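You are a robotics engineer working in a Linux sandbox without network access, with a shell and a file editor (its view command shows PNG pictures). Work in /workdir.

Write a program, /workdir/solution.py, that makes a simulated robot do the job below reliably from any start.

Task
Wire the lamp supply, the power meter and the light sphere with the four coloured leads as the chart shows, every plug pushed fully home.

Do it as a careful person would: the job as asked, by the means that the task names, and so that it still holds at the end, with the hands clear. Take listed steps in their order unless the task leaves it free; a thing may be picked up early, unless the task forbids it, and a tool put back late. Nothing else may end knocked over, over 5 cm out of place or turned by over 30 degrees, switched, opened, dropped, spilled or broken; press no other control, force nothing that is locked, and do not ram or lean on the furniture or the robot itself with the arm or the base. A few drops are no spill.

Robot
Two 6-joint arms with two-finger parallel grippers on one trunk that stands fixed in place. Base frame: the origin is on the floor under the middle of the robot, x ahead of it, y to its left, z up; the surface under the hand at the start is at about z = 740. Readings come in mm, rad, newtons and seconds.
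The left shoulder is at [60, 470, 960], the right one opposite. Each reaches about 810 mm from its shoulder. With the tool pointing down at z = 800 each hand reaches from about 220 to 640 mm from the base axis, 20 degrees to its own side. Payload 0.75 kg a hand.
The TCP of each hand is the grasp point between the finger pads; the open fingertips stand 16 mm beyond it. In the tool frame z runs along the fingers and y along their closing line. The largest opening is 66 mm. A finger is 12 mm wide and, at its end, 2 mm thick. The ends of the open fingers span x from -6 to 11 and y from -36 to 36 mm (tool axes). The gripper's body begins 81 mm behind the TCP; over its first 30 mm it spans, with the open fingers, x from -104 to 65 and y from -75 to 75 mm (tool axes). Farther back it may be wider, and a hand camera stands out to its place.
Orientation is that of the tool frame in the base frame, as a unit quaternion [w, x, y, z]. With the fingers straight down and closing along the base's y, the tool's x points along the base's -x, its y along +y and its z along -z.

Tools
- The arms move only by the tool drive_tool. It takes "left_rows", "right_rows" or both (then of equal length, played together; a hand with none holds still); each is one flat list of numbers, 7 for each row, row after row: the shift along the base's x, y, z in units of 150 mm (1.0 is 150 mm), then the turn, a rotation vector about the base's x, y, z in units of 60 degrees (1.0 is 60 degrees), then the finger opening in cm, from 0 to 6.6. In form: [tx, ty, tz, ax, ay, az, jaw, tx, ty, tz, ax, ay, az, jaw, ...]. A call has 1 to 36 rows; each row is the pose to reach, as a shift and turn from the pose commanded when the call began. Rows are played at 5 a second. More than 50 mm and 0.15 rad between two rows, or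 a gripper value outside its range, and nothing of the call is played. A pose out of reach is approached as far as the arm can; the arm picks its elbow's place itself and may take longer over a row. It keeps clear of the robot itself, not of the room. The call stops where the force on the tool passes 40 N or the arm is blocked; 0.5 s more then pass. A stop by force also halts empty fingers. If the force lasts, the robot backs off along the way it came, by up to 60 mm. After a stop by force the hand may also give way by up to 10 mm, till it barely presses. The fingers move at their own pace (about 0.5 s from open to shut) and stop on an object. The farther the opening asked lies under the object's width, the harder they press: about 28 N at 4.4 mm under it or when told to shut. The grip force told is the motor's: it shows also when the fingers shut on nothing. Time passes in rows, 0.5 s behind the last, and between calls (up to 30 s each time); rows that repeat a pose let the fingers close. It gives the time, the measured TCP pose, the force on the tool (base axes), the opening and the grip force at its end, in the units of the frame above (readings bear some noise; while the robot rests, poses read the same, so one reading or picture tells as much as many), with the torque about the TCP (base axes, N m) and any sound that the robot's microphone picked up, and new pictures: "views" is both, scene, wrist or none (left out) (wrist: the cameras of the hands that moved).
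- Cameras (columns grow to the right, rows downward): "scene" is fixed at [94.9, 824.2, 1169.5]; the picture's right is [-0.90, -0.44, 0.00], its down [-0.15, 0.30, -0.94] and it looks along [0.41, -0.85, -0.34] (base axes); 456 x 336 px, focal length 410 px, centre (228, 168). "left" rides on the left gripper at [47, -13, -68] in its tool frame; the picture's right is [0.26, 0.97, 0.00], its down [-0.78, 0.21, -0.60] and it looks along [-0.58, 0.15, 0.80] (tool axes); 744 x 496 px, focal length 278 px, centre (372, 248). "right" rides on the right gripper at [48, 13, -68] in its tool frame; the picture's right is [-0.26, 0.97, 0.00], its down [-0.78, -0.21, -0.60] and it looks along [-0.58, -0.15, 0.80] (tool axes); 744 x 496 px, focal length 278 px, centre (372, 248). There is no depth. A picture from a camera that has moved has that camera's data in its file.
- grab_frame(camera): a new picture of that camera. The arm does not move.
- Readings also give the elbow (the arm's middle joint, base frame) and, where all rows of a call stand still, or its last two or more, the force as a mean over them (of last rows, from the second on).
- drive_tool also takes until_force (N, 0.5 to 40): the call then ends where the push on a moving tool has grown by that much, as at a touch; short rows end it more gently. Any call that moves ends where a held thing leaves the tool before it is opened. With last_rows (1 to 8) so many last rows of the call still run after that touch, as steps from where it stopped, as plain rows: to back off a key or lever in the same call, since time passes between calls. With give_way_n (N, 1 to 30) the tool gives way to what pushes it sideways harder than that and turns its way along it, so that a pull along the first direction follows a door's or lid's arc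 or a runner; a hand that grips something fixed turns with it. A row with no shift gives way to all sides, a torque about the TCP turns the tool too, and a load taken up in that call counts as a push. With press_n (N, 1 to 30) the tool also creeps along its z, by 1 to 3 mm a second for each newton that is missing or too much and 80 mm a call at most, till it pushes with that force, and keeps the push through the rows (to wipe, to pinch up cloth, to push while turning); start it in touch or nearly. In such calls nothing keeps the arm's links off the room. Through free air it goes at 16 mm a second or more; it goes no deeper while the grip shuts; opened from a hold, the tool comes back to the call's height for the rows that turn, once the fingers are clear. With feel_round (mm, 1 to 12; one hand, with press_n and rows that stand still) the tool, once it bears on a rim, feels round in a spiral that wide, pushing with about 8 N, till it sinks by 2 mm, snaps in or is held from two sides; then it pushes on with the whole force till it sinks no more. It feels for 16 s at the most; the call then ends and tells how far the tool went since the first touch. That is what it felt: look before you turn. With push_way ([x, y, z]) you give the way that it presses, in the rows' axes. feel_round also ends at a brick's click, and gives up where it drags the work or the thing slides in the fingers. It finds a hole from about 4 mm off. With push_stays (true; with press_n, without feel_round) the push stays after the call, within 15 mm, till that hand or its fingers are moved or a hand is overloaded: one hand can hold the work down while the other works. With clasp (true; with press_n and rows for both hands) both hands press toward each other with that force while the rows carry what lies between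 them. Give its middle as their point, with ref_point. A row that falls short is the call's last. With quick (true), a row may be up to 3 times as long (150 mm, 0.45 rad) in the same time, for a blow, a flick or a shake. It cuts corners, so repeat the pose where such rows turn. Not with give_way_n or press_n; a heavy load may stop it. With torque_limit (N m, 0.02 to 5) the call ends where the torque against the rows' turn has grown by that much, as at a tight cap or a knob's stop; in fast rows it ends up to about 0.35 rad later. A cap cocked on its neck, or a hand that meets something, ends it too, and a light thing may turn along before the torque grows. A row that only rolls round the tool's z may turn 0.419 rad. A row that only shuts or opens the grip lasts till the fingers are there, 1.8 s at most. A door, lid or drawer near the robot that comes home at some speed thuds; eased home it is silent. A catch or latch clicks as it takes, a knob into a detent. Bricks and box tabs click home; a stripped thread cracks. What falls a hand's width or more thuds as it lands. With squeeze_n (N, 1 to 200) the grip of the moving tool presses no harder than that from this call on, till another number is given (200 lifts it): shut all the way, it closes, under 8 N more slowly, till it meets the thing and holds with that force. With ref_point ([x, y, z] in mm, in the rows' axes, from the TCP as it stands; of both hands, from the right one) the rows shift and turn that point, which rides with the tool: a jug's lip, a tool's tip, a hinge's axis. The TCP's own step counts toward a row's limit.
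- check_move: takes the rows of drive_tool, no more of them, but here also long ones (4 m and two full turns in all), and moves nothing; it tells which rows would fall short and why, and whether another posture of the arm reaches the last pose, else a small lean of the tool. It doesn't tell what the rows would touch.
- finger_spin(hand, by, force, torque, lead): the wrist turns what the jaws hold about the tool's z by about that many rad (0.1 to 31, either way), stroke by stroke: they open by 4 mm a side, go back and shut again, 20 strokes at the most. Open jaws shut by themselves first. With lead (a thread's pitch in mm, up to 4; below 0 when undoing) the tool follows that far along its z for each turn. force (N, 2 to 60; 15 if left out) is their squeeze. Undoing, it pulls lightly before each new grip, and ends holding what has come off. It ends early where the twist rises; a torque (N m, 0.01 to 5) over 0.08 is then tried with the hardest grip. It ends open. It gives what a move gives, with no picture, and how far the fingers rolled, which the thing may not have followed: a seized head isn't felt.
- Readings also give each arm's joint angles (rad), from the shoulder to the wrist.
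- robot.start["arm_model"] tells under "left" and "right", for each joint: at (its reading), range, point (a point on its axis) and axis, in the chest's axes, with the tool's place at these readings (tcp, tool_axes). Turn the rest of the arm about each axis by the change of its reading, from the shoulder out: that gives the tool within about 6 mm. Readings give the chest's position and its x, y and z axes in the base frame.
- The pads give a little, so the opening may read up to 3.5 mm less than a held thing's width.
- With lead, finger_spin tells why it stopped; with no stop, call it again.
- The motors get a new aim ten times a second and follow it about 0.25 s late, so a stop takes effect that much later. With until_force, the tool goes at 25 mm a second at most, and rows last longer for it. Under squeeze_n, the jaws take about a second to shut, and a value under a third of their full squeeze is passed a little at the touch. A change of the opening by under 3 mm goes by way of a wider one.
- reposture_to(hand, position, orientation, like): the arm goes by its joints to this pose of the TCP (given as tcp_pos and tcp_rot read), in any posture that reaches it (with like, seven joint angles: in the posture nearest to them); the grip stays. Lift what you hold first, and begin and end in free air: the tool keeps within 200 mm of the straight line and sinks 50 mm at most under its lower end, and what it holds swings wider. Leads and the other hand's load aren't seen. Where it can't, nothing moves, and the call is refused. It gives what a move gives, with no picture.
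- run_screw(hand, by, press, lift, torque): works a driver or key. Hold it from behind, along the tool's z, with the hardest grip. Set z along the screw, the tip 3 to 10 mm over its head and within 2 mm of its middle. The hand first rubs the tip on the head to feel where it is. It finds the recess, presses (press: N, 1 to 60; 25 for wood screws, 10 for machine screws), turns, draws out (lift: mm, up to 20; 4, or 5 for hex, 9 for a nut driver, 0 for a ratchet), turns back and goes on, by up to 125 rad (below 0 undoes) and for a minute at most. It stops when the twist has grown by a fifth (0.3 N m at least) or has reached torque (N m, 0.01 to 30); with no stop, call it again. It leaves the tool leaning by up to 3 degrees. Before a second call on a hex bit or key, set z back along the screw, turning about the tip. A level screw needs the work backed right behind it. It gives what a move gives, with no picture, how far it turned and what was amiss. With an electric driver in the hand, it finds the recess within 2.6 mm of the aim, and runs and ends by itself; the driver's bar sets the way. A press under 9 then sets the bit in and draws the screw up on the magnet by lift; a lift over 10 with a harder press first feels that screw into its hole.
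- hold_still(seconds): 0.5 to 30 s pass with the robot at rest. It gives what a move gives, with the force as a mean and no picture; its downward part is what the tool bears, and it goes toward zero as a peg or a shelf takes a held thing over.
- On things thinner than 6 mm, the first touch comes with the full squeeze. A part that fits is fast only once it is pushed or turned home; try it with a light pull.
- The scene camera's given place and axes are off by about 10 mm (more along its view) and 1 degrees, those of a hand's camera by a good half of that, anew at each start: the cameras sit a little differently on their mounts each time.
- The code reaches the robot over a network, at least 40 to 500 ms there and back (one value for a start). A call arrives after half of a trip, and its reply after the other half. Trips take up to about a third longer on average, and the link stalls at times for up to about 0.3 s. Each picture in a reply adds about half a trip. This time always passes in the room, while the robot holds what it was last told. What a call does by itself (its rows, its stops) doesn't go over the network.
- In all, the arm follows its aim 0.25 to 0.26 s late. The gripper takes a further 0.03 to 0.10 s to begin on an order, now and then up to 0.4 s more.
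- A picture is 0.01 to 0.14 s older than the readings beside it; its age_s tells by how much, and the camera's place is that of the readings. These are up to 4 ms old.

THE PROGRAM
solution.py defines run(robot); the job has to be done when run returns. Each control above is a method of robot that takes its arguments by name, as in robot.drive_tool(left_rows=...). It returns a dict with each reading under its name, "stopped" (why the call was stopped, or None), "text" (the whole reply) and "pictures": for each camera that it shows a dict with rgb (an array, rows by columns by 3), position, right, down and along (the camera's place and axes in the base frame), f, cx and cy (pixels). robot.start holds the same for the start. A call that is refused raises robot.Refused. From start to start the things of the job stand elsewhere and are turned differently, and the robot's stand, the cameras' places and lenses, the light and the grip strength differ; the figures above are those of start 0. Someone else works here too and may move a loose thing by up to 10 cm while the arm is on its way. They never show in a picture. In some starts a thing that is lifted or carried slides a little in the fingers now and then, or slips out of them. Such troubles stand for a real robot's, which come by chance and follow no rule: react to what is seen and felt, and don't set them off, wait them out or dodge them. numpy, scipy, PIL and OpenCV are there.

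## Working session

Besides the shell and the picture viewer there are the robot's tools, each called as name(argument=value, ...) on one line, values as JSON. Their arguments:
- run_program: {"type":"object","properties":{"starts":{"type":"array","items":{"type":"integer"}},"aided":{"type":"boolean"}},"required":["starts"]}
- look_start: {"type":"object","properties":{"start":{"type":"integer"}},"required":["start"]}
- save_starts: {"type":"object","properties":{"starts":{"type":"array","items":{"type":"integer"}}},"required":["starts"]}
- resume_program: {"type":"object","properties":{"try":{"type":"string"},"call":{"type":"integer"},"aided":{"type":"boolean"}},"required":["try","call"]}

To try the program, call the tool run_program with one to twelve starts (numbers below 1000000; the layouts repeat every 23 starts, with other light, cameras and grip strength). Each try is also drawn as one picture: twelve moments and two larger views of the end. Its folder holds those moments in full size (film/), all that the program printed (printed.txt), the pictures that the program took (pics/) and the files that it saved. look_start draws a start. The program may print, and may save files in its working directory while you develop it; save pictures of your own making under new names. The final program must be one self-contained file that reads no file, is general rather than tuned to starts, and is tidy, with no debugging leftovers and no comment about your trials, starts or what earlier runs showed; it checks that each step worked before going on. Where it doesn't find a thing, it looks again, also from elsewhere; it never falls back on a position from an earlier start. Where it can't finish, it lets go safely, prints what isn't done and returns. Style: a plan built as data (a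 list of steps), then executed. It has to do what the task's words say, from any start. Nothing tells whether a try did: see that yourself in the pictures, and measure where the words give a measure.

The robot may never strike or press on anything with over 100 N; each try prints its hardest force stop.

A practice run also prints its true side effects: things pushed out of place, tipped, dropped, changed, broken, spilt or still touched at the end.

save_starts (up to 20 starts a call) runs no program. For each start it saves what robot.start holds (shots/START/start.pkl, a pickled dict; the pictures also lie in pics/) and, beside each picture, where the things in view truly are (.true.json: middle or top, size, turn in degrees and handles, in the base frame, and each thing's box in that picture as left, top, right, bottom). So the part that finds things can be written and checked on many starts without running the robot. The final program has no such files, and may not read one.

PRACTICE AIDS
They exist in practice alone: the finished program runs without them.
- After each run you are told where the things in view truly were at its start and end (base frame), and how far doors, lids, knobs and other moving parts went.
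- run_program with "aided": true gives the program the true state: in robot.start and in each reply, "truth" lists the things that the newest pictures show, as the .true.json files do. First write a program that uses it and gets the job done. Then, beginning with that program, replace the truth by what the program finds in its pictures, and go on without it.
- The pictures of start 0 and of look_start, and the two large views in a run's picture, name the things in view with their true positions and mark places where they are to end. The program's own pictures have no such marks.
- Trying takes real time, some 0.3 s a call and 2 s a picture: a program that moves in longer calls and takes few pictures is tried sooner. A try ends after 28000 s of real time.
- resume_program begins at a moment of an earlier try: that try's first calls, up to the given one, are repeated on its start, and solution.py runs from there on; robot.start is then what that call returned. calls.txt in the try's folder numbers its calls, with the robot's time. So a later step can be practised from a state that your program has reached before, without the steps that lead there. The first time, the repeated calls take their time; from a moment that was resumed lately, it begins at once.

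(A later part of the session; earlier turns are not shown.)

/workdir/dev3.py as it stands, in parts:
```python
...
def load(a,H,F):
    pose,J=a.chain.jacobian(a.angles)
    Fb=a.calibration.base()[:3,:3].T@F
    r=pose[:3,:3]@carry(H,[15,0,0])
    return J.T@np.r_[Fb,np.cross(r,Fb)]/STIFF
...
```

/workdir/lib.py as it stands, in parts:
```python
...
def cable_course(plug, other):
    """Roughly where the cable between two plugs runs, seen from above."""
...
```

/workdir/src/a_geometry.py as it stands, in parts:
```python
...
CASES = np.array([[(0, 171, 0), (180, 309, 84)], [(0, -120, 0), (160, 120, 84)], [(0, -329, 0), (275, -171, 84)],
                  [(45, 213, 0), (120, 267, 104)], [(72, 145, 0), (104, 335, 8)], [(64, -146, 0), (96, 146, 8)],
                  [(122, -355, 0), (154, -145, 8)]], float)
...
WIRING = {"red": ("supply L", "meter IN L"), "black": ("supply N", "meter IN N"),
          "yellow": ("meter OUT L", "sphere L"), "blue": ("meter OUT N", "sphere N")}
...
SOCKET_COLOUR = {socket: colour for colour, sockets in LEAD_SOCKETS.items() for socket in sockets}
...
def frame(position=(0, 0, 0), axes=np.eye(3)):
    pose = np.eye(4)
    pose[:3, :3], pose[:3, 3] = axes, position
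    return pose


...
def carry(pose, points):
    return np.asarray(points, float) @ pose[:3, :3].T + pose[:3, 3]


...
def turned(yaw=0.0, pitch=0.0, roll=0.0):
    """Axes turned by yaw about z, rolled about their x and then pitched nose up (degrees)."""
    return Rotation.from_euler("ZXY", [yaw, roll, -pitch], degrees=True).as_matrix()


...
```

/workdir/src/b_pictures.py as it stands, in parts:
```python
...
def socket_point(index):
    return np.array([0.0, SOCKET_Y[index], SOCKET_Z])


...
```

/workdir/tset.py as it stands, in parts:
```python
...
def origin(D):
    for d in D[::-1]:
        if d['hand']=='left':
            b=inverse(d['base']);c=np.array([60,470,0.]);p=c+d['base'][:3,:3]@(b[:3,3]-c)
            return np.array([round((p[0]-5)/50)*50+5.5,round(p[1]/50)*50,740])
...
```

```bash
cd /workdir; ls runs | tail -30; cat runs/009_start32/printed.txt | cut -c1-200 | head -230
```

```text
003_start0
004_start0
004_start13
004_start3
005_start0
006_start0
007_start0
008_start23
008_start24
008_start25
008_start27
008_start28
008_start29
008_start30
008_start31
008_start32
008_start34
008_start39
008_start42
009_start23
009_start32
  CAL left [-505.8  -50.2 -738.9] [  6.9   5.   -3.7  15.  -12.7  53.4] mount [ 41.5 -16.4 -52.6] 6
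calibrate left: done
  CAL right [-508.4  -48.7 -738.4] [  5.4   6.5  -0.  -32.5   0.6  21.5] mount [ 45.6  11.2 -71.3] 6
calibrate right: done
ORDER [7, 4, 5, 6, 2, 3, 1, 0] {0: '(-45,144,7.6 y-29 u-0 r-4)', 2: '(-107,32,6.4 y-28 u-0 r2)', 1: '(-47,370,6.3 y-28 u-0 r-5)', 3: '(-107,256,6.1 y-27 u-0 r1)', 4: '(-135,-216,6.8 y40 u0 r3)', 6: '(
  TAKE blue (-103,-54,6.0 y4 u-1 r-1) right tilt 35 roll 0 yaw 0.0 cost 1.0 call 26
    see 12 take<connect red(-108,30,7.7 y-27 u-1 r-1) blue(-104,-53,7.3 y4 u-1 r-0)
    down err [1.8 2.4 3. ] F [-3.5 -5.1  4.6]
    held 14 m1.00 slip [-2.6 -0.1  0.4 -2.5] pads [-0.1  0.8] up -1.0
  ENTER 7 right [0. 0.] grip 20.8 12.2 call 33
    held 15 m1.00 slip [ 0.2 -0.  -0.1 -0.2] pads [-0.4  0.9] up 0.5 hole [-275.1   44.6] TIP [-15.3   7.5  -4.8] F [-4.3 -2.7  2.7]
    held 16 m0.95 slip [0.1 0.  0.1 0.3] pads [-0.3  0.8] up -0.2 hole [-275.4   44.2] TIP [-4.1  0.9 -0.5] F [-5.4 -3.1  2.6]
    held 17 m1.00 slip [-0.1 -0.   0.1  0.1] pads [-0.2  0.7] up 0.0 hole [-275.3   44.4] TIP [ 2.2  0.6 -0.5] F [-8.1 -3.5  4.1]
    push 5.3 (1, 4) went [ 5.6 -0.7  0.3] F [-8.5 -4.2  2.8]
      !call 42  {'heard': 'snap'}
    push 11.6 (4, 14) went [10.2 -0.2  0.2] F [-21.7  -7.    4.1]
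    depth 7 18 16.6
connect sphere N: done
  TAKE yellow (-135,-216,6.8 y40 u0 r3) right tilt 23 roll 0 yaw 0.0 cost 1.7 call 46
    see 19 take<connect yellow(-136,-215,7.3 y39 u-1 r-0)(-52,-316,6.0 y40 u0 r6)
    down err [4.3 0.3 4.7] F [-2.7 -2.5  3.7]
    down err [3.  0.2 5.3] F [-4.1 -5.3  8. ]
    held 22 m1.00 slip [-0.4 -0.   0.8  0.4] pads [-3.6 -0.8] up -1.3
  ENTER 4 right [1.5 8. ] grip 20.4 12.2 call 55
    held 23 m1.00 slip [ 0.   0.   0.2 -0.3] pads [-3.8 -0.5] up 0.6 hole [-35.4  45.3] TIP [-12.7   5.7  -5. ] F [ -7.8 -10.4   1.7]
    held 24 m1.00 slip [-0.1  0.1  0.3  0.4] pads [-3.6 -0.8] up 0.0 hole [-35.3  45.5] TIP [-3.8 -0.3 -0.2] F [ -7.6 -10.6   0.9]
    held 25 m1.00 slip [-0.2  0.1  0.3  0.3] pads [-3.5 -0.9] up -0.1 hole [-35.5  45.4] TIP [ 3.3  0.  -0. ] F [ -7.6 -11.6   1.4]
    push 4.2 (1, 4) went [ 7.3  0.9 -1.2] F [-9.8 -7.6  6.6]
    push 8.4 (4, 14) went [ 3.4  2.  -4.6] F [-28.1 -17.1   7.5]
    held 26 m1.00 slip [-2.4  0.   1.7 -6.5] pads [-1.4 -2.4] up 5.7
    push 7.8 (14, 19) went [ 8.6 -0.6 -2.6] F [-28.2 -13.1   6. ]
    held 27 m1.00 slip [-8.5 -0.3  3.9  1. ] pads [ 7.2 -6.2] up 4.9
    depth 4 28 11.6
  PUSH_HOME 4
    down err [ 1.1 -0.4  4.3] F [-1.1 -2.8  1.7]
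    down err [ 0.  -2.3  2.9] F [-6.7 -9.8  2.7]
    down err [ 0.3 -1.7  3.4] F [ -6.6 -10.    2.5]
      !call 77  {'heard': 'snap'}
    push 10.4 (4, 19) went [ 7.4 -1.4  0.7] F [-26.4 -13.3   0.9]
    depth 4 29 18.6
connect meter OUT L: done
    see 30 look_at<search red(-46,145,8.0 y-29 u1 r-4)(-116,-11,6.3 y-41 u0 r-1) black(-108,256,6.3 y-27 u-1 r-0)(-48,371,6.3 y-27 u-0 r-5) blue(-127,24,6.3 y89 u-1 r-7)
  TAKE blue (-127,24,6.3 y89 u-1 r-7) right tilt 23 roll 0 yaw 0.0 cost 0.8 call 84
    see 31 take<connect red(-116,-10,7.2 y-41 u0 r-1) blue(-128,30,8.9 y85 u-5 r-7)
    down err [-0.8  0.3  1.4] F [ -7.4 -10.6   8.3]
connect meter OUT N: the fingers closed on 17 mm, not on the blue plug
    see 33 look_at<search red(-116,-14,6.6 y-36 u-0 r0) yellow(-58,-292,6.5 y-55 u-1 r0) blue(-128,21,6.6 y92 u0 r-6)
  TAKE blue (-128,21,6.6 y92 u0 r-6) right tilt 23 roll 0 yaw 0.0 cost 0.8 call 95
    see 34 take<connect red(-116,-13,6.9 y-37 u0 r1) blue(-130,25,8.7 y86 u-4 r-12)
    down err [-0.8  3.3  1.4] F [ -6.1 -10.3  12.4]
connect meter OUT N: the blue plug is not between the fingers
    see 36 look_at<search red(-124,-14,6.9 y-43 u1 r-1) yellow(-57,-293,6.5 y-56 u-2 r1) blue(-132,16,8.9 y93 u-1 r11)
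  TAKE blue (-132,16,8.9 y93 u-1 r11) right tilt 23 roll 0 yaw 0.0 cost 0.8 call 102
    see 37 take<connect red(-124,-14,7.5 y-44 u1 r1)
connect meter OUT N: the blue plug is not where it was
  TAKE yellow (-57,-293,6.5 y-56 u-2 r1) right tilt 35 roll 20 yaw 0.0 cost 4.2 call 105
    see 38 take<connect 
connect sphere L: the yellow plug is not where it was
    see 39 look_at<search yellow(-59,-293,6.8 y-55 u-0 r-2)
  TAKE yellow (-59,-293,6.8 y-55 u-0 r-2) right tilt 35 roll 20 yaw 0.0 cost 4.1 call 110
    see 40 take<connect 
connect sphere L: the yellow plug is not where it was
    see 41 look_at<search yellow(-59,-292,6.9 y-55 u-0 r-2)
  TAKE yellow (-59,-292,6.9 y-55 u-0 r-2) right tilt 35 roll 20 yaw 0.0 cost 4.1 call 115
    see 42 take<connect 
connect sphere L: the yellow plug is not where it was
  TAKE red (-124,-14,7.5 y-44 u1 r1) left tilt 23 roll 0 yaw 0.0 cost 0.2 call 118
    see 43 take<connect red(-123,-15,6.1 y-43 u-0 r2) blue(-123,10,4.8 y93 u-2 r-1)
    down err [1.5 0.8 3.8] F [-8.7 11.5 15.8]
connect meter IN L: the red plug is not between the fingers
    see 45 look_at<search red(-113,-11,7.0 y-48 u0 r-5) black(-47,372,5.9 y-27 u-0 r-6)(-108,256,6.4 y-30 u1 r-3) blue(-139,14,7.4 y101 u1 r-1)
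    see 46 look_at<search red(-46,146,6.5 y-27 u-1 r3) black(-48,371,6.0 y-28 u1 r-5)(-109,256,6.3 y-27 u0 r0)
  TAKE red (-113,-11,7.0 y-48 u0 r-5) left tilt 23 roll 0 yaw 0.0 cost 0.2 call 128
    see 47 take<connect red(-112,-12,5.8 y-47 u-0 r2) blue(-140,11,9.5 y100 u3 r-0)
    down err [-0.6  2.1  3. ] F [-8.4 10.8 13.5]
    down err [ 0.1 -0.7  5.7] F [-11.1  13.6  21.2]
    down err [ 0.7  0.7 10.3] F [-15.8  19.8  25.7]
      !call 137 stopped in row 10 (left hand): the force on the tool passed its limit at 40 N (the readings are from after the stop); the commanded pose is now the measured one {}
    down err [ 1.3 -1.4 15.5] F [-14.4  18.5  26.3]
    held 52 m1.00 slip [-6.2 -0.2  5.1  3.9] pads [10.  -0.9] up 0.2
  ENTER 2 left [ inf -32.] grip 21.4 12.2 call 141
connect meter IN L: the red plug has slid too far in the fingers
    see 53 look_at<search red(-45,146,6.6 y-27 u-1 r1) black(-48,371,6.3 y-29 u0 r-2)(-108,256,6.4 y-28 u0 r0)
    see 54 look_at<search red(-128,13,7.2 y-44 u-1 r-6) black(-108,256,6.4 y-29 u1 r-2)(-47,372,5.9 y-28 u0 r-5) blue(-154,10,6.0 y115 u-0 r-7)
  TAKE red (-128,13,7.2 y-44 u-1 r-6) left tilt 23 roll 0 yaw 0.0 cost 0.2 call 148
    see 55 take<connect red(-127,12,6.2 y-43 u-0 r1) blue(-154,9,6.4 y116 u1 r-1)
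    down err [ 4.6 -1.5  4.3] F [-1.7  3.7  3.3]
    down err [ 6.8 -1.3  7.4] F [-2.1  4.9  7.3]
    down err [ 6.2 -1.1 10.4] F [-10.2  15.5  18.3]
    down err [ 4.9 -4.1 15.5] F [-11.7  15.6  25.7]
    held 60 m0.72 slip [-7.3  0.4  9.1  9.2] pads [ 7.8 -2.1] up -4.2
  ENTER 2 left [ inf -32.] grip 20.6 12.2 call 161
connect meter IN L: the red plug has slid too far in the fingers
  TAKE black (-108,256,6.4 y-29 u1 r-2) left tilt 23 roll 0 yaw 0.0 cost 0.2 call 164
    see 61 take<connect black(-108,256,5.4 y-27 u1 r6)(-52,368,8.0 y-17 u-1 r2)
    down err [ 3.5 -1.   3.3] F [-4.1  2.5  4.9]
    held 63 m1.00 slip [-0.2  0.3  0.5  0.6] pads [1.3 0.4] up -0.8
  ENTER 3 left [0.7 0. ] grip 20.7 12.2 call 171
    held 64 m0.88 slip [-0.2  0.2  0.2  0.5] pads [1.4 0.5] up -0.0 hole [35.3 44.9] TIP [-14.9  -7.   -6.9] F [-6.9  9.1  1.3]
    held 65 m1.00 slip [-0.1 -0.   0.1  0.3] pads [1.3 0.5] up -0.0 hole None TIP [-4.5  0.7 -0.5] F [-7.   7.8  1. ]
    held 66 m0.80 slip [ 0.1  0.  -0.  -0.2] pads [1.2 0.6] up 0.7 hole None TIP [ 3.6  0.4 -0.6] F [-6.7  8.4  2.1]
    push 3.9 (1, 4) went [ 3.8 -0.6 -0.5] F [-8.9  5.2  4.5]
      !call 180  {'heard': 'snap'}
    push 11.0 (4, 14) went [10.8 -1.  -0.2] F [-25.9  12.8   7.2]
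    depth 3 67 20.5
connect meter IN N: done
    see 68 look_at<search black(-79,297,6.4 y57 u-0 r2)
  TAKE black (-79,297,6.4 y57 u-0 r2) left tilt 23 roll 0 yaw 0.0 cost 0.2 call 186
    see 69 take<connect black(-79,298,5.3 y58 u0 r5)
    down err [ 5.7 -1.   5.5] F [-3.5  2.4  3.5]
    down err [ 4.9 -2.6  7.8] F [-9.5  4.3 11.4]
    held 72 m0.95 slip [0.8 0.3 1.8 0.4] pads [-4.  -0.9] up -0.4
  ENTER 1 left [0. 0.] grip 20.6 12.2 call 195
    held 73 m0.95 slip [-0.2 -0.7  1.3 -5.2] pads [-4.  -1.8] up 6.2 hole [215.2  44.7] TIP [-8.9 -9.5  3.8] F [-5.8  3.1  1.9]
    held 74 m1.00 slip [-0.   0.5 -1.2  4.2] pads [-4.  -0.9] up -3.3 hole None TIP [-4.8  2.7 -2.9] F [-4.9  3.4  2.4]
    held 75 m0.90 slip [ 0.1  0.1  0.  -0.2] pads [-4.  -0.9] up 1.0 hole None TIP [-4.1 -1.2  3. ] F [-5.9  4.6  2.2]
    held 76 m0.95 slip [-0.   0.  -0.1  0. ] pads [-4.  -0.8] up 0.7 hole None TIP [-3.9 -0.3 -0.5] F [-5.8  3.2  2.5]
    held 77 m0.86 slip [ 0.2  0.1 -0.1 -0.3] pads [-4.2 -0.7] up 1.2 hole None TIP [ 2.9  0.  -0.2] F [-6.6  3.2  2. ]
    push 4.6 (1, 4) went [7.8 0.1 0.4] F [-9.3  3.5 -1.9]
      !call 208  {'heard': 'snap'}
    push 8.0 (4, 14) went [ 8.1 -0.5 -0.6] F [-25.9   5.5   3.2]
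    depth 1 78 16.7
connect supply N: done
    see 79 look_at<search red(-45,146,6.4 y-27 u-1 r3)
    see 80 look_at<search red(-133,30,6.7 y-41 u0 r-5)(-46,144,7.8 y-26 u0 r1) blue(-157,9,5.5 y118 u1 r-7)
  TAKE red (-46,144,7.8 y-26 u0 r1) left tilt 23 roll 0 yaw 0.0 cost 0.2 call 216
    see 81 take<connect red(-45,145,5.9 y-27 u-0 r0)
    down err [4.2 3.9 2.6] F [-8.7  5.9  9.7]
    down err [2.9 2.5 3. ] F [-6.6  5.9  9.1]
    held 84 m1.00 slip [-0.1 -0.1  0.8 -0.4] pads [-1.5 -0.9] up -0.0
  ENTER 0 left [0.5 0. ] grip 21.4 12.2 call 225
    held 85 m1.00 slip [-0.  -0.   0.  -0.1] pads [-1.5 -0.9] up 0.4 hole [265.5  44.4] TIP [-13.7  -5.1  -3.4] F [-5.   2.6  2.4]
    held 86 m1.00 slip [ 0.   0.  -0.  -0.1] pads [-1.5 -0.9] up 0.2 hole None TIP [-4.1 -0.8  0.1] F [-6.7  3.3  1.5]
    held 87 m1.00 slip [ 0.1  0.  -0.  -0.2] pads [-1.6 -0.8] up 0.3 hole None TIP [ 1.2  0.  -0.4] F [-9.9  3.1  4.3]
    push 6.3 (1, 4) went [ 7.8 -1.2  0.9] F [-10.1   2.1   1.3]
      !call 234  {'heard': 'snap'}
    push 9.1 (4, 14) went [ 7.4 -0.1 -0.2] F [-25.7   4.3   3.6]
    depth 0 88 16.8
connect supply L: done
    depth 0 89 17.1
inspect supply L: done
    depth 1 90 17.3
inspect supply N: done
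inspect meter IN L: done
    depth 3 91 17.0
inspect meter IN N: done
    depth 4 92 17.8
inspect meter OUT L: done
inspect meter OUT N: done
inspect sphere L: done
    depth 7 93 17.3
inspect sphere N: done
    see 94 look_at<search red(-133,29,6.8 y-46 u0 r-3) blue(-157,9,6.0 y119 u1 r-3)
    see 95 look_at<search yellow(-59,-293,7.0 y-55 u-0 r-3)
ORDER [2, 5, 6] {2: '(-133,29,6.8 y-46 u0 r-3)', 6: '(-59,-293,7.0 y-55 u-0 r-3)', 5: '(-157,9,6.0 y119 u1 r-3)'}
  TAKE red (-133,29,6.8 y-46 u0 r-3) left tilt 23 roll 0 yaw 0.0 cost 0.2 call 253
    see 96 take<connect red(-132,28,5.9 y-45 u1 r1)
    down err [-1.4  1.9  2.6] F [-11.6  14.2  23. ]
      !call 259 stopped in row 1 (left hand): the force on the tool passed its limit at 40 N (the readings are from after the stop); the commanded pose is now the measured one {}
    held 98 m0.95 slip [ 2.8  0.1  0.9 -0.5] pads [-5.9 -0.6] up 0.1
  ENTER 2 left [0. 0.] grip 20.9 12.2 call 261
    held 99 m1.00 slip [-0.1 -0.1  0.2  0.8] pads [-5.9 -0.9] up -1.0 hole [85.7 44.7] TIP [-16.8  -7.4  -7.4] F [-5.6  6.3  1.2]
    held 100 m1.00 slip [-0.2 -0.1  0.3  0.9] pads [-5.7 -1.1] up -0.8 hole None TIP [-5.   1.3 -0.3] F [-6.   6.5  0.9]
    held 101 m1.00 slip [-0.2 -0.1  0.2  0.6] pads [-5.6 -1.2] up -0.4 hole None TIP [-4.3 -0.1  0.1] F [-6.3  6.7  1.8]
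    held 102 m1.00 slip [ 0.1  0.  -0.   0.1] pads [-5.8 -1.1] up -0.1 hole None TIP [ 3.8 -0.5 -0.1] F [-7.3  7.   2. ]
    push 3.7 (1, 4) went [ 4.1  0.  -0.2] F [-7.7  4.5  3.8]
      !call 272  {'heard': 'snap'}
    push 10.8 (4, 14) went [ 9.5 -0.4 -0.2] F [-22.1   7.8   4.2]
    depth 2 103 17.2
connect meter IN L: done
  TAKE blue (-157,9,6.0 y119 u1 r-3) right tilt 23 roll 0 yaw 0.0 cost 1.0 call 276
    see 104 take<connect blue(-158,10,6.9 y118 u0 r0)
    down err [16.3 -4.  12. ] F [ -4.5 -15.   25.8]
connect meter OUT N: the blue plug is not between the fingers
    see 106 look_at<search blue(-157,14,7.0 y116 u0 r4)
  TAKE blue (-157,14,7.0 y116 u0 r4) right tilt 23 roll 0 yaw 0.0 cost 0.8 call 284
    see 107 take<connect blue(-158,15,7.3 y116 u1 r0)
    down err [ 2.2 -0.2  2.6] F [ -6.5 -12.7  17.9]
    down err [ 5.6 -2.5  3.1] F [-10.4 -19.   21. ]
    held 110 m1.00 slip [-0.1 -0.   1.   1.2] pads [-4.2 -0.8] up 0.0
  ENTER 5 right [0.7 0. ] grip 20.6 12.2 call 293
    held 111 m1.00 slip [0.1 0.1 0.2 0.3] pads [-4.4 -0.4] up -0.3 hole [-85.3  45.2] TIP [-16.    6.2  -9.3] F [1.5 2.  1.2]
    held 112 m1.00 slip [ 0.2  0.   0.  -0. ] pads [-4.5 -0.4] up 0.1 hole [-85.5  45.2] TIP [-3.7 -1.   0.5] F [ -7.9 -10.2   0.9]
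    held 113 m1.00 slip [ 0.2 -0.   0.   0.2] pads [-4.6 -0.4] up -0.3 hole [-85.8  45.2] TIP [3.3 0.1 0. ] F [-7.4 -9.5  1.2]
    push 4.2 (1, 4) went [ 2.9  0.8 -4.6] F [-13.8 -11.8   5.5]
    push 12.6 (4, 14) went [  5.6   0.4 -10.4] F [-28.1 -16.5   4.5]
    held 114 m1.00 slip [ -2.6  -0.2   2.3 -27. ] pads [-3.  -1.5] up 25.6
    push 13.1 (14, 19) went [ 8.4 -1.9 -8.8] F [-31.1 -16.    4. ]
    held 115 m1.00 slip [ -3.2  -0.1   3.  -12.8] pads [-0.8 -4.4] up 36.1
    depth 5 117 1.4
  PUSH_HOME 5
    down err [-0.9  1.1  3.6] F [-4.9 -7.5  2.7]
    down err [-0.3  2.   3.7] F [-3.5 -3.4  1.9]
    push 20.6 (4, 19) went [ 48.5 -26.7  10.5] F [-22.8 -15.6   7.6]
    depth 5 118 1.9
connect meter OUT N: the plug in meter OUT N is not fully home
connect meter OUT N: no loose blue plug is to be seen
  TAKE yellow (-59,-293,7.0 y-55 u-0 r-3) right tilt 35 roll 20 yaw 0.0 cost 4.1 call 320
    see 119 take<connect yellow(-61,-285,6.1 y-52 u-0 r-1)
    down err [ 4.5  5.2 16.1] F [-12.2  -8.2  21.8]
      !call 325 stopped in row 10 (right hand): the force on the tool passed its limit at 40 N (the readings are from after the stop); the commanded pose is now the measured one {}
    down err [ 9.9 11.1 30.8] F [-3.  -0.3  6.5]
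      !call 327 stopped in row 4 (right hand): the force on the tool passed its limit at 41 N (the readings are from after the stop); the commanded pose is now the measured one {}
    down err [13.9 16.  45.4] F [-1.3 -0.7  3.6]
      !call 329 stopped in row 3 (right hand): the force on the tool passed its limit at 46 N (the readings are from after the stop); the commanded pose is now the measured one {}
    down err [19.4 21.2 59.6] F [-2.3 -0.3  5.7]
connect sphere L: the fingers closed on 1 mm, not on the yellow plug
    see 124 look_at<search yellow(-63,-276,6.2 y-38 u-0 r4)
  TAKE yellow (-63,-276,6.2 y-38 u-0 r4) right tilt 35 roll 0 yaw 0.0 cost 1.1 call 335
    see 125 take<connect yellow(-65,-274,6.3 y-44 u1 r-1)
    down err [ 2.7 -0.   2.3] F [-10.   -8.2  15.3]
    held 127 NONE
connect sphere L: the yellow plug is not in the fingers
    see 128 look_at<search yellow(-79,-265,6.4 y-36 u-1 r1)
  TAKE yellow (-79,-265,6.4 y-36 u-1 r1) right tilt 35 roll 0 yaw 0.0 cost 1.0 call 347
    see 129 take<connect 
connect sphere L: the yellow plug is not where it was
    depth 0 130 17.1
inspect supply L: done
    depth 1 131 16.9
inspect supply N: done
    depth 2 132 17.4
inspect meter IN L: done
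    depth 3 133 16.9
inspect meter IN N: done
    depth 4 134 17.6
inspect meter OUT L: done
inspect meter OUT N: there is no blue plug in meter OUT N
inspect sphere L: done
    depth 7 139 17.1
```

```bash
cd /workdir && python3 vv.py 009_start32 3 0.7 30 31 32 34 35 37 38 43 44 && python3 - <<'E'
import cv2
print(cv2.imread('/workdir/tmp/m.png').shape)
E
```

```text
(1041, 1560, 3)
```

View /workdir/tmp/m.png

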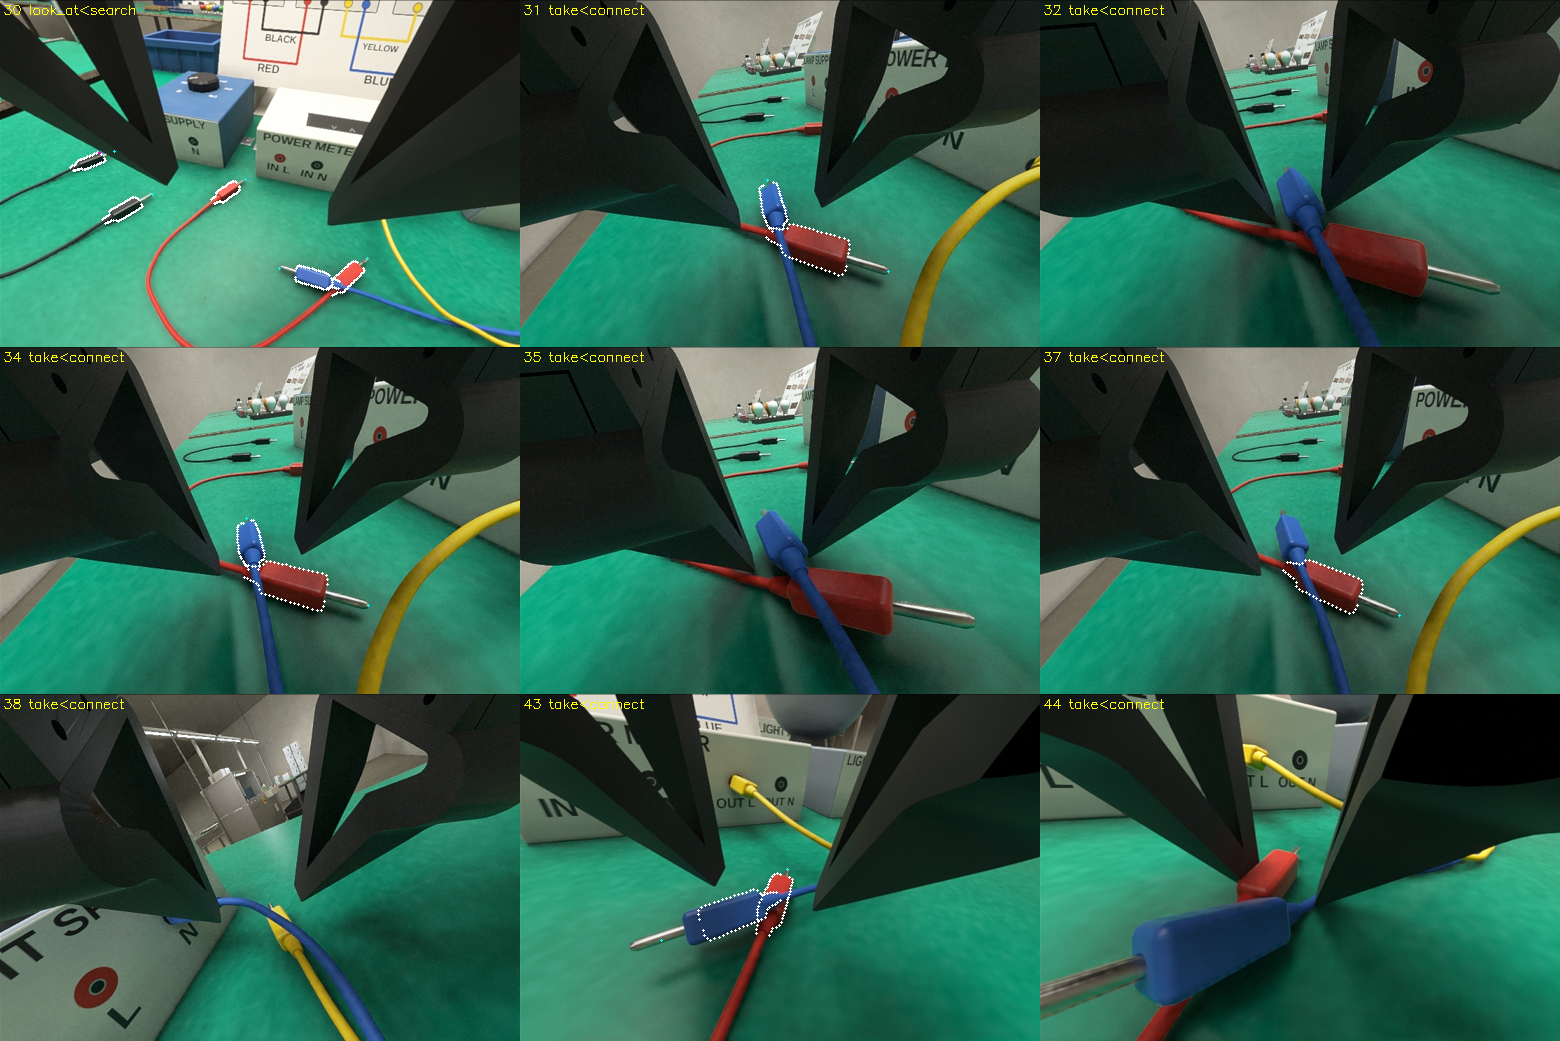

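```bash
cd /workdir && python3 vv.py 009_start32 5 2 24 25 26 27 28 112 113 114 115 116 48 49 56 57 59
```

```text
(no output)
```

View /workdir/tmp/m.png

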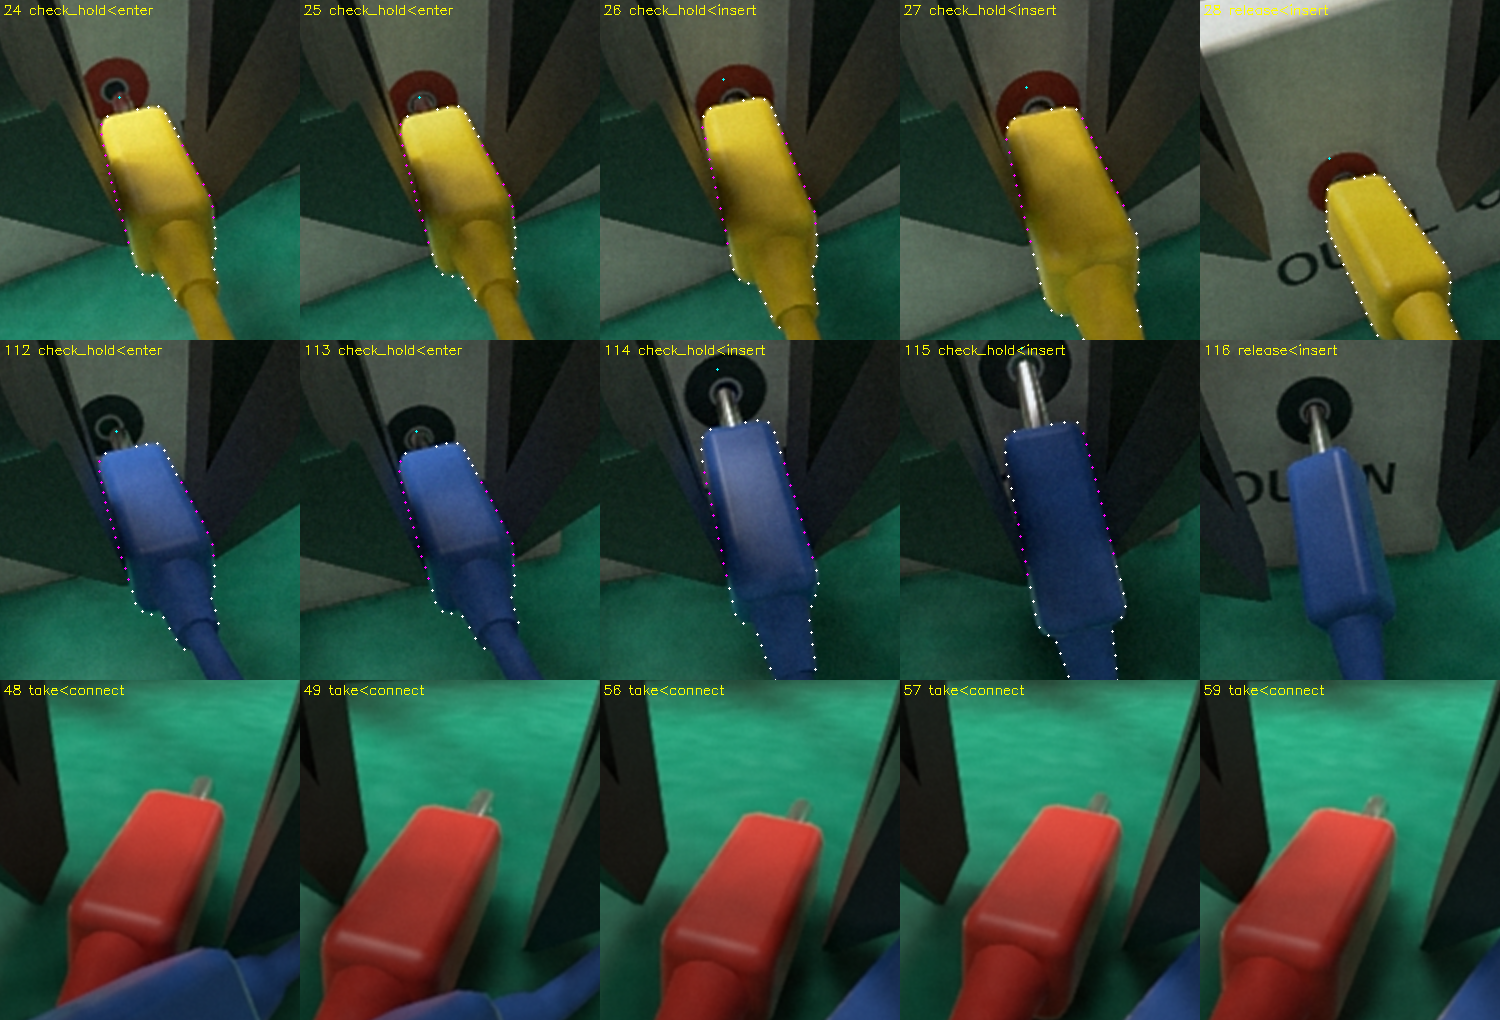

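```bash
cd /workdir && grep -E "ENTER|push|depth|TAKE|down|connect|CAL|LAY" runs/009_start23/printed.txt | grep -v "see " | cut -c1-130 | head -150; ls runs/009_start32; sed -n 60,66p runs/009_start32/calls.txt | cut -c1-400
```

```text
  CAL left [-502.3    0.5 -737.9] [ 21.    6.1  -1.2  49.5 -33.5  26.6] mount [ 50.9 -18.8 -63.4] 6
  CAL right [-517.     0.9 -740.5] [ 20.    2.3  -2.9 -62.3 -14.5  26.4] mount [ 49.2  22.4 -53.8] 6
  TAKE yellow (-137,-246,6.5 y8 u-1 r1) right tilt 35 roll 0 yaw 0.0 cost 1.0 call 26
    down err [-1.4 -0.4  1.8] F [-12.8  -8.2  19.5]
  ENTER 6 right [0. 0.] grip 31.2 12.0 call 33
connect sphere L: the socket sphere L is not to be seen
  TAKE yellow (-85,-217,6.9 y8 u-0 r3) right tilt 35 roll 0 yaw 0.0 cost 1.0 call 41
    down err [ 0.5 -0.8  1.8] F [-12.9  -8.4  19.5]
connect sphere L: the fingers closed on 20 mm, not on the yellow plug
  TAKE yellow (-85,-217,6.9 y9 u-0 r3) right tilt 35 roll 0 yaw 0.0 cost 1.0 call 51
    down err [0.9 0.7 2.2] F [-10.2  -5.7  12.6]
  ENTER 6 right [0. 0.] grip 31.2 12.0 call 58
connect sphere L: the socket sphere L is not to be seen
  TAKE blue (-55,-182,6.7 y12 u-1 r3) right tilt 35 roll 0 yaw 0.0 cost 1.0 call 64
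    down err [1.1 0.6 2.6] F [-12.1  -7.8  16.8]
  ENTER 7 right [0. 0.] grip 30.8 12.0 call 71
connect sphere N: the socket sphere N is not to be seen
  TAKE blue (-85,-264,6.8 y-3 u-1 r-1) right tilt 35 roll 0 yaw 0.0 cost 1.0 call 79
    down err [ 2.4 -1.4  2.5] F [-6.8 -3.8  8.6]
  ENTER 7 right [0. 0.] grip 31.2 12.0 call 86
    push 5.2 (1, 4) went [ 6.2  0.6 -0.4] F [-8.4 -3.3  2.4]
    push 9.9 (4, 14) went [ 9.6  0.2 -0.6] F [-29.3  -7.4  12.3]
    depth 7 35 17.1
connect sphere N: done
  TAKE blue (-81,-58,6.3 y24 u-1 r-2) right tilt 23 roll 0 yaw 0.0 cost 0.2 call 101
    down err [ 3.3 -1.4  2.8] F [-7.5 -8.9 15.1]
  ENTER 5 right [0.7 0. ] grip 31.5 12.0 call 108
connect meter OUT N: the socket meter OUT N is not to be seen
  TAKE blue (-79,-72,6.2 y15 u-1 r-1) right tilt 23 roll 0 yaw 0.0 cost 0.2 call 116
    down err [1.3 0.6 2.9] F [-6.4 -6.  10.4]
  ENTER 5 right [0.9 0. ] grip 31.4 12.0 call 123
connect meter OUT N: the socket meter OUT N is not to be seen
  TAKE blue (-80,-76,6.4 y11 u-0 r-7) right tilt 23 roll 0 yaw 0.0 cost 0.2 call 131
    down err [ 2.1 -0.2  2.6] F [-4.1 -6.5  3.8]
  ENTER 5 right [0.7 0. ] grip 30.4 12.0 call 138
connect meter OUT N: the socket meter OUT N is not to be seen
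  TAKE yellow (-105,-120,7.0 y4 u-1 r0) right tilt 23 roll 0 yaw 0.0 cost 0.8 call 144
    down err [2.1 1.9 4.3] F [-2.9 -2.4  3.9]
    down err [0.2 0.7 4.6] F [-4.4 -4.8  7.3]
  ENTER 4 right [0.6 0. ] grip 31.3 12.0 call 153
connect meter OUT L: the socket meter OUT L is not to be seen
  TAKE yellow (-82,-26,6.9 y2 u-0 r-1) right tilt 23 roll 0 yaw 0.0 cost 0.8 call 163
    down err [ 1.4 -0.1  2.2] F [ -7.9 -10.5   8.5]
  ENTER 4 right [1. 0.] grip 31.0 12.0 call 170
connect meter OUT L: the socket meter OUT L is not to be seen
  TAKE yellow (-85,-25,7.0 y1 u0 r1) right tilt 23 roll 0 yaw 0.0 cost 0.8 call 180
    down err [ 1.6 -1.9  2. ] F [ -6.9 -10.5   8.5]
  ENTER 4 right [1. 0.] grip 30.8 12.0 call 187
connect meter OUT L: the socket meter OUT L is not to be seen
  TAKE red (-101,19,6.8 y-2 u0 r-2) left tilt 23 roll 0 yaw 0.0 cost 0.2 call 193
    down err [ 2.5 -1.6  2.4] F [-6.4  8.   8.5]
connect meter IN L: the fingers closed on 20 mm, not on the red plug
  TAKE red (-103,21,6.7 y-2 u-0 r2) left tilt 23 roll 0 yaw 0.0 cost 0.2 call 204
    down err [ 0.4 -1.5  2.6] F [-4.7  6.9  4.3]
  ENTER 2 left [0.6 0. ] grip 31.0 12.0 call 211
    push 4.1 (1, 4) went [ 2.2 -0.2  0.3] F [-10.6   8.2   1. ]
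    push 12.8 (4, 14) went [11.5 -0.1 -0.4] F [-17.2   6.4  -1.5]
    depth 2 77 17.9
connect meter IN L: done
  TAKE black (-36,246,7.1 y-23 u0 r-1) left tilt 23 roll 0 yaw 0.0 cost 0.8 call 224
    down err [-0.5 -1.1  3.2] F [-4.8  2.5  4.5]
    down err [1.4 1.  3.8] F [-5.2  2.7  4.3]
  ENTER 3 left [1. 0.] grip 31.2 12.0 call 233
    push 4.5 (1, 4) went [ 4.3 -0.2 -0.3] F [-8.7  6.4  3.2]
    push 10.8 (4, 14) went [11.5 -0.2 -0.9] F [-22.8  11.7   2. ]
    depth 3 85 17.5
connect meter IN N: done
  TAKE black (-44,289,6.8 y46 u0 r-1) left tilt 29 roll 0 yaw 0.0 cost 0.5 call 250
    down err [ 3.4 -2.4  5.4] F [-5.5  3.3  3.5]
    down err [ 4.4 -3.6  6.8] F [-4.7  2.5  4.5]
  ENTER 1 left [0. 0.] grip 30.7 12.0 call 259
    push 5.4 (1, 4) went [6.1 0.  0.3] F [-11.    5.8   0.7]
    push 9.7 (4, 14) went [ 8.7 -0.1 -0.5] F [-23.6   7.8   1.4]
    push 3.5 (14, 19) went [ 2.3 -0.1 -0.1] F [-30.6   9.2   2. ]
    depth 1 98 16.0
connect supply N: done
  TAKE red (-97,152,6.8 y-8 u0 r5) left tilt 23 roll 0 yaw 0.0 cost 0.2 call 280
    down err [3.8 1.3 2.3] F [-7.1  5.8  9.1]
    down err [1.8 0.4 3.2] F [-8.8  9.2 11.6]
  ENTER 0 left [0.2 0. ] grip 31.3 12.0 call 289
    push 3.9 (1, 4) went [ 5.5  0.5 -0.2] F [-9.7  3.1 -0.1]
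    push 9.5 (4, 14) went [ 8.7 -0.1 -0.1] F [-25.9   5.1   2.9]
    depth 0 107 17.1
connect supply L: done
    depth 0 108 17.4
    depth 1 109 16.5
    depth 2 110 17.8
    depth 3 111 16.7
    depth 7 112 18.1
  TAKE yellow (-82,-213,6.8 y-21 u-1 r1) right tilt 35 roll 0 yaw 0.0 cost 1.0 call 315
    down err [2.1 1.8 2.4] F [-6.5 -5.  10.9]
  ENTER 6 right [0. 0.] grip 31.1 12.0 call 322
    push 3.6 (1, 4) went [6.9 0.3 0.1] F [-10.1  -5.9   3.9]
    push 7.6 (4, 14) went [ 7.   0.5 -0.4] F [-28.6 -10.7   9.4]
    depth 6 123 19.3
connect sphere L: done
  TAKE blue (-63,-71,6.6 y13 u-1 r3) right tilt 23 roll 0 yaw 0.0 cost 0.2 call 341
    down err [2.6 1.1 2.6] F [ -9.3 -10.6  11.7]
  ENTER 5 right [0.7 0. ] grip 31.2 12.0 call 350
    push 3.9 (1, 4) went [ 6.1  0.4 -0. ] F [-10.1  -7.1   1.8]
    push 8.5 (4, 14) went [ 7.8  0.6 -0.3] F [-27.2 -13.7   5.6]
    depth 5 131 18.1
connect meter OUT N: done
  TAKE yellow (-84,-29,7.1 y28 u-0 r-1) right tilt 23 roll 0 yaw 0.0 cost 0.8 call 363
    down err [4.  4.5 6.2] F [-0.5 -0.7  1.8]
    down err [0.  2.1 6.8] F [ -8.8 -11.8  10.8]
    down err [2.8 1.3 7.6] F [-10.3 -13.3  11.8]
connect meter OUT L: the fingers closed on 19 mm, not on the yellow plug
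  TAKE yellow (-82,-32,6.6 y30 u-0 r-2) right tilt 23 roll 0 yaw 0.0 cost 0.8 call 377
    down err [-1.2 -1.5  2.4] F [-5.5 -5.6  9.9]
  ENTER 4 right [0.7 0. ] grip 30.8 12.0 call 384
connect meter OUT L: the socket meter OUT L is not to be seen
  TAKE yellow (-81,-27,7.0 y27 u-0 r1) right tilt 23 roll 0 yaw 0.0 cost 0.8 call 392
    down err [ 2.3 -0.3  2.8] F [-6.4 -8.   6.5]
  ENTER 4 right [1.2 0. ] grip 30.7 12.0 call 399
connect meter OUT L: the socket meter OUT L is not to be seen
    depth 0 146 17.6
    depth 1 147 16.6
    depth 2 148 17.8
    depth 3 149 17.2
    depth 5 150 18.3
    depth 6 151 17.0
    depth 7 152 18.0
calls.txt
film
film.png
pics
printed.txt
solution.py
views.pkl
60 103.4 s grab_frame
61 106.4 s drive_tool
62 106.7 s grab_frame
63 108.9 s drive_tool
64 111.3 s drive_tool
65 111.5 s grab_frame
66 114.0 s drive_tool
```

```bash
cd /workdir && ls shots/0 shots/0/pics; python3 - <<'E'
import json,glob
d=json.load(open(glob.glob('/workdir/shots/0/pics/*scene.true.json')[0]))
for t in (d if isinstance(d,list) else d.get('things',d)): print(str(t)[:220])
E
```

```text
shots/0:
pics
start.pkl

shots/0/pics:
000_left.json
000_left.png
000_left.true.json
000_right.json
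000_right.png
000_right.true.json
000_scene.json
000_scene.png
000_scene.true.json
{'name': 'red lead', 'centre': [308.0, 88.0, 743.0], 'corners': [[383.0, 150.0, 746.0], [279.0, 138.0, 742.0], [271.0, 43.0, 742.0], [378.0, 20.0, 746.0]], 'top_z': 746.0, 'box': [242, 218, 313, 257]}
{'name': 'red plug', 'centre': [412.0, 149.0, 746.0], 'size': [13.0, 13.0, 59.0], 'yaw': -92.0, 'tilt': 90, 'foot_top_z': [740.0, 753.0], 'box': [216, 236, 242, 247]}
{'name': 'red plug', 'centre': [406.0, 19.0, 746.0], 'size': [13.0, 13.0, 59.0], 'yaw': -92.0, 'tilt': 90, 'foot_top_z': [740.0, 753.0], 'box': [244, 212, 267, 221]}
{'name': 'black lead', 'centre': [406.0, 343.0, 743.0], 'corners': [[498.0, 374.0, 746.0], [394.0, 395.0, 742.0], [361.0, 311.0, 742.0], [447.0, 255.0, 746.0]], 'top_z': 746.0, 'box': [123, 262, 216, 320]}
{'name': 'black plug', 'centre': [524.0, 363.0, 746.0], 'size': [13.0, 13.0, 59.0], 'yaw': -113.0, 'tilt': 90, 'foot_top_z': [740.0, 753.0], 'box': [108, 275, 126, 292]}
{'name': 'black plug', 'centre': [473.0, 244.0, 746.0], 'size': [13.0, 13.0, 59.0], 'yaw': -113.0, 'tilt': 90, 'foot_top_z': [740.0, 753.0], 'box': [170, 249, 189, 264]}
{'name': 'yellow lead', 'centre': [264.0, -194.0, 743.0], 'corners': [[342.0, -249.0, 746.0], [328.0, -120.0, 748.0], [227.0, -150.0, 741.0], [243.0, -248.0, 742.0]], 'top_z': 748.0, 'box': [305, 182, 357, 206]}
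{'name': 'yellow plug', 'centre': [356.0, -115.0, 747.0], 'size': [13.0, 13.0, 59.0], 'yaw': -81.0, 'tilt': 88, 'foot_top_z': [739.0, 755.0], 'box': [282, 195, 306, 202]}
{'name': 'yellow plug', 'centre': [370.0, -246.0, 746.0], 'size': [13.0, 13.0, 59.0], 'yaw': -82.0, 'tilt': 90, 'foot_top_z': [740.0, 753.0], 'box': [292, 178, 313, 184]}
{'name': 'blue lead', 'centre': [342.0, -139.0, 743.0], 'corners': [[426.0, -187.0, 746.0], [399.0, -60.0, 746.0], [303.0, -99.0, 742.0], [315.0, -186.0, 742.0]], 'top_z': 746.0, 'box': [271, 184, 323, 209]}
{'name': 'blue plug', 'centre': [427.0, -54.0, 746.0], 'size': [13.0, 13.0, 59.0], 'yaw': -78.0, 'tilt': 90, 'foot_top_z': [740.0, 753.0], 'box': [247, 199, 271, 206]}
{'name': 'blue plug', 'centre': [454.0, -182.0, 746.0], 'size': [13.0, 13.0, 59.0], 'yaw': -78.0, 'tilt': 90, 'foot_top_z': [740.0, 753.0], 'box': [256, 181, 277, 187]}
```

```bash
cd /workdir && cat > layouts.py <<'E'
import json,glob,pickle
from lib import *
def layout(s):
    T={}
    items=[]
    for f in glob.glob(f'/workdir/shots/{s}/pics/*.true.json'):
        d=json.load(open(f))
        for t in (d if isinstance(d,list) else d.get('things',d)):
            if not any(t['name']==u['name'] and t.get('centre')==u.get('centre') for u in items): items.append(t)
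    return items
if __name__=='__main__':
    for t in layout(0): 
        if 'plug' not in t['name'] and 'lead' not in t['name']: print(str(t)[:200])
E
python3 layouts.py; grep -n "origin\|ORIG" tset.py t_plug.py | head; cat tset.py | head -40
```

```text
tset.py:3:def origin(D):
tset.py:9:    T=[];o=origin(D)
from vv import *
import glob
def origin(D):
    for d in D[::-1]:
        if d['hand']=='left':
            b=inverse(d['base']);c=np.array([60,470,0.]);p=c+d['base'][:3,:3]@(b[:3,3]-c)
            return np.array([round((p[0]-5)/50)*50+5.5,round(p[1]/50)*50,740])
def truth(D,only=None):
    T=[];o=origin(D)
    for d in (D if only is None else [only]):
        for t in d['truth']:
            if 'plug' in t['name']:
                p=frame(t['centre']-o,turned(t['yaw']+90))@frame((-3.5,0,0))
                if all(np.linalg.norm((p-q)[:3,3])>8 for c,q in T): T.append((t['name'].split()[0],p))
    return T
RUNS=[r[5:] for r in sorted(glob.glob('runs/008_*')) if not r.endswith('28')]
def views(r):
    D=load(r)
    if D[-1]['tag']=='cal': D=D[:-1]
    return D
```

```bash
cd /workdir && cat >> layouts.py <<'E'
    import tset
    O={}
    for r in tset.RUNS:
        O[int(r.split('start')[1])%23]=tset.origin(tset.load(r))
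    print({k:v[:2].tolist() for k,v in sorted(O.items())})
    ims=[];COL=dict(red=(0,0,255),black=(0,0,0),yellow=(0,190,230),blue=(255,60,0))
    for s in range(23):
        im=np.full((190,440,3),235,np.uint8);px=lambda p:(int(220-p[1]*0.4),int(185-(p[0]-190)*0.4))
        cv2.line(im,px((200,650)),px((200,-650)),(120,120,120),1)
        if s in O:
            for lo,hi in CASES[:3]: cv2.rectangle(im,px(lo+O[s]),px(hi+O[s]),(150,150,150),-1)
            for k in range(8): cv2.circle(im,px(socket_point(k)+O[s]),3,COL[SOCKET_COLOUR[k]],-1)
        L=layout(s)
        for c in WIRING:
            P=[frame(t['centre'],turned(t['yaw']+90))@frame((-3.5,0,0)) for t in L if t['name']==c+' plug']
            for p in P: cv2.line(im,px(carry(p,(-20,0,0))),px(carry(p,(14,0,0))),COL[c],4)
            if len(P)==2: cv2.polylines(im,[np.array([px(q) for q in cable_course(*P)])],False,COL[c],1,cv2.LINE_AA)
        cv2.putText(im,str(s),(3,14),0,0.5,(0,0,0),1);im[-1]=0;im[:,-1]=0;ims.append(im)
    ims.append(ims[0]*0)
    cv2.imwrite('tmp/m.png',np.vstack([np.hstack(ims[i:i+4]) for i in range(0,24,4)]))
E
python3 layouts.py
```

```text
{0: [505.5, 0.0], 1: [555.5, 50.0], 2: [455.5, 50.0], 4: [505.5, -50.0], 6: [505.5, -100.0], 7: [505.5, 50.0], 8: [555.5, 50.0], 9: [505.5, 50.0], 11: [505.5, -100.0], 16: [455.5, 0.0], 19: [555.5, -50.0]}
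```

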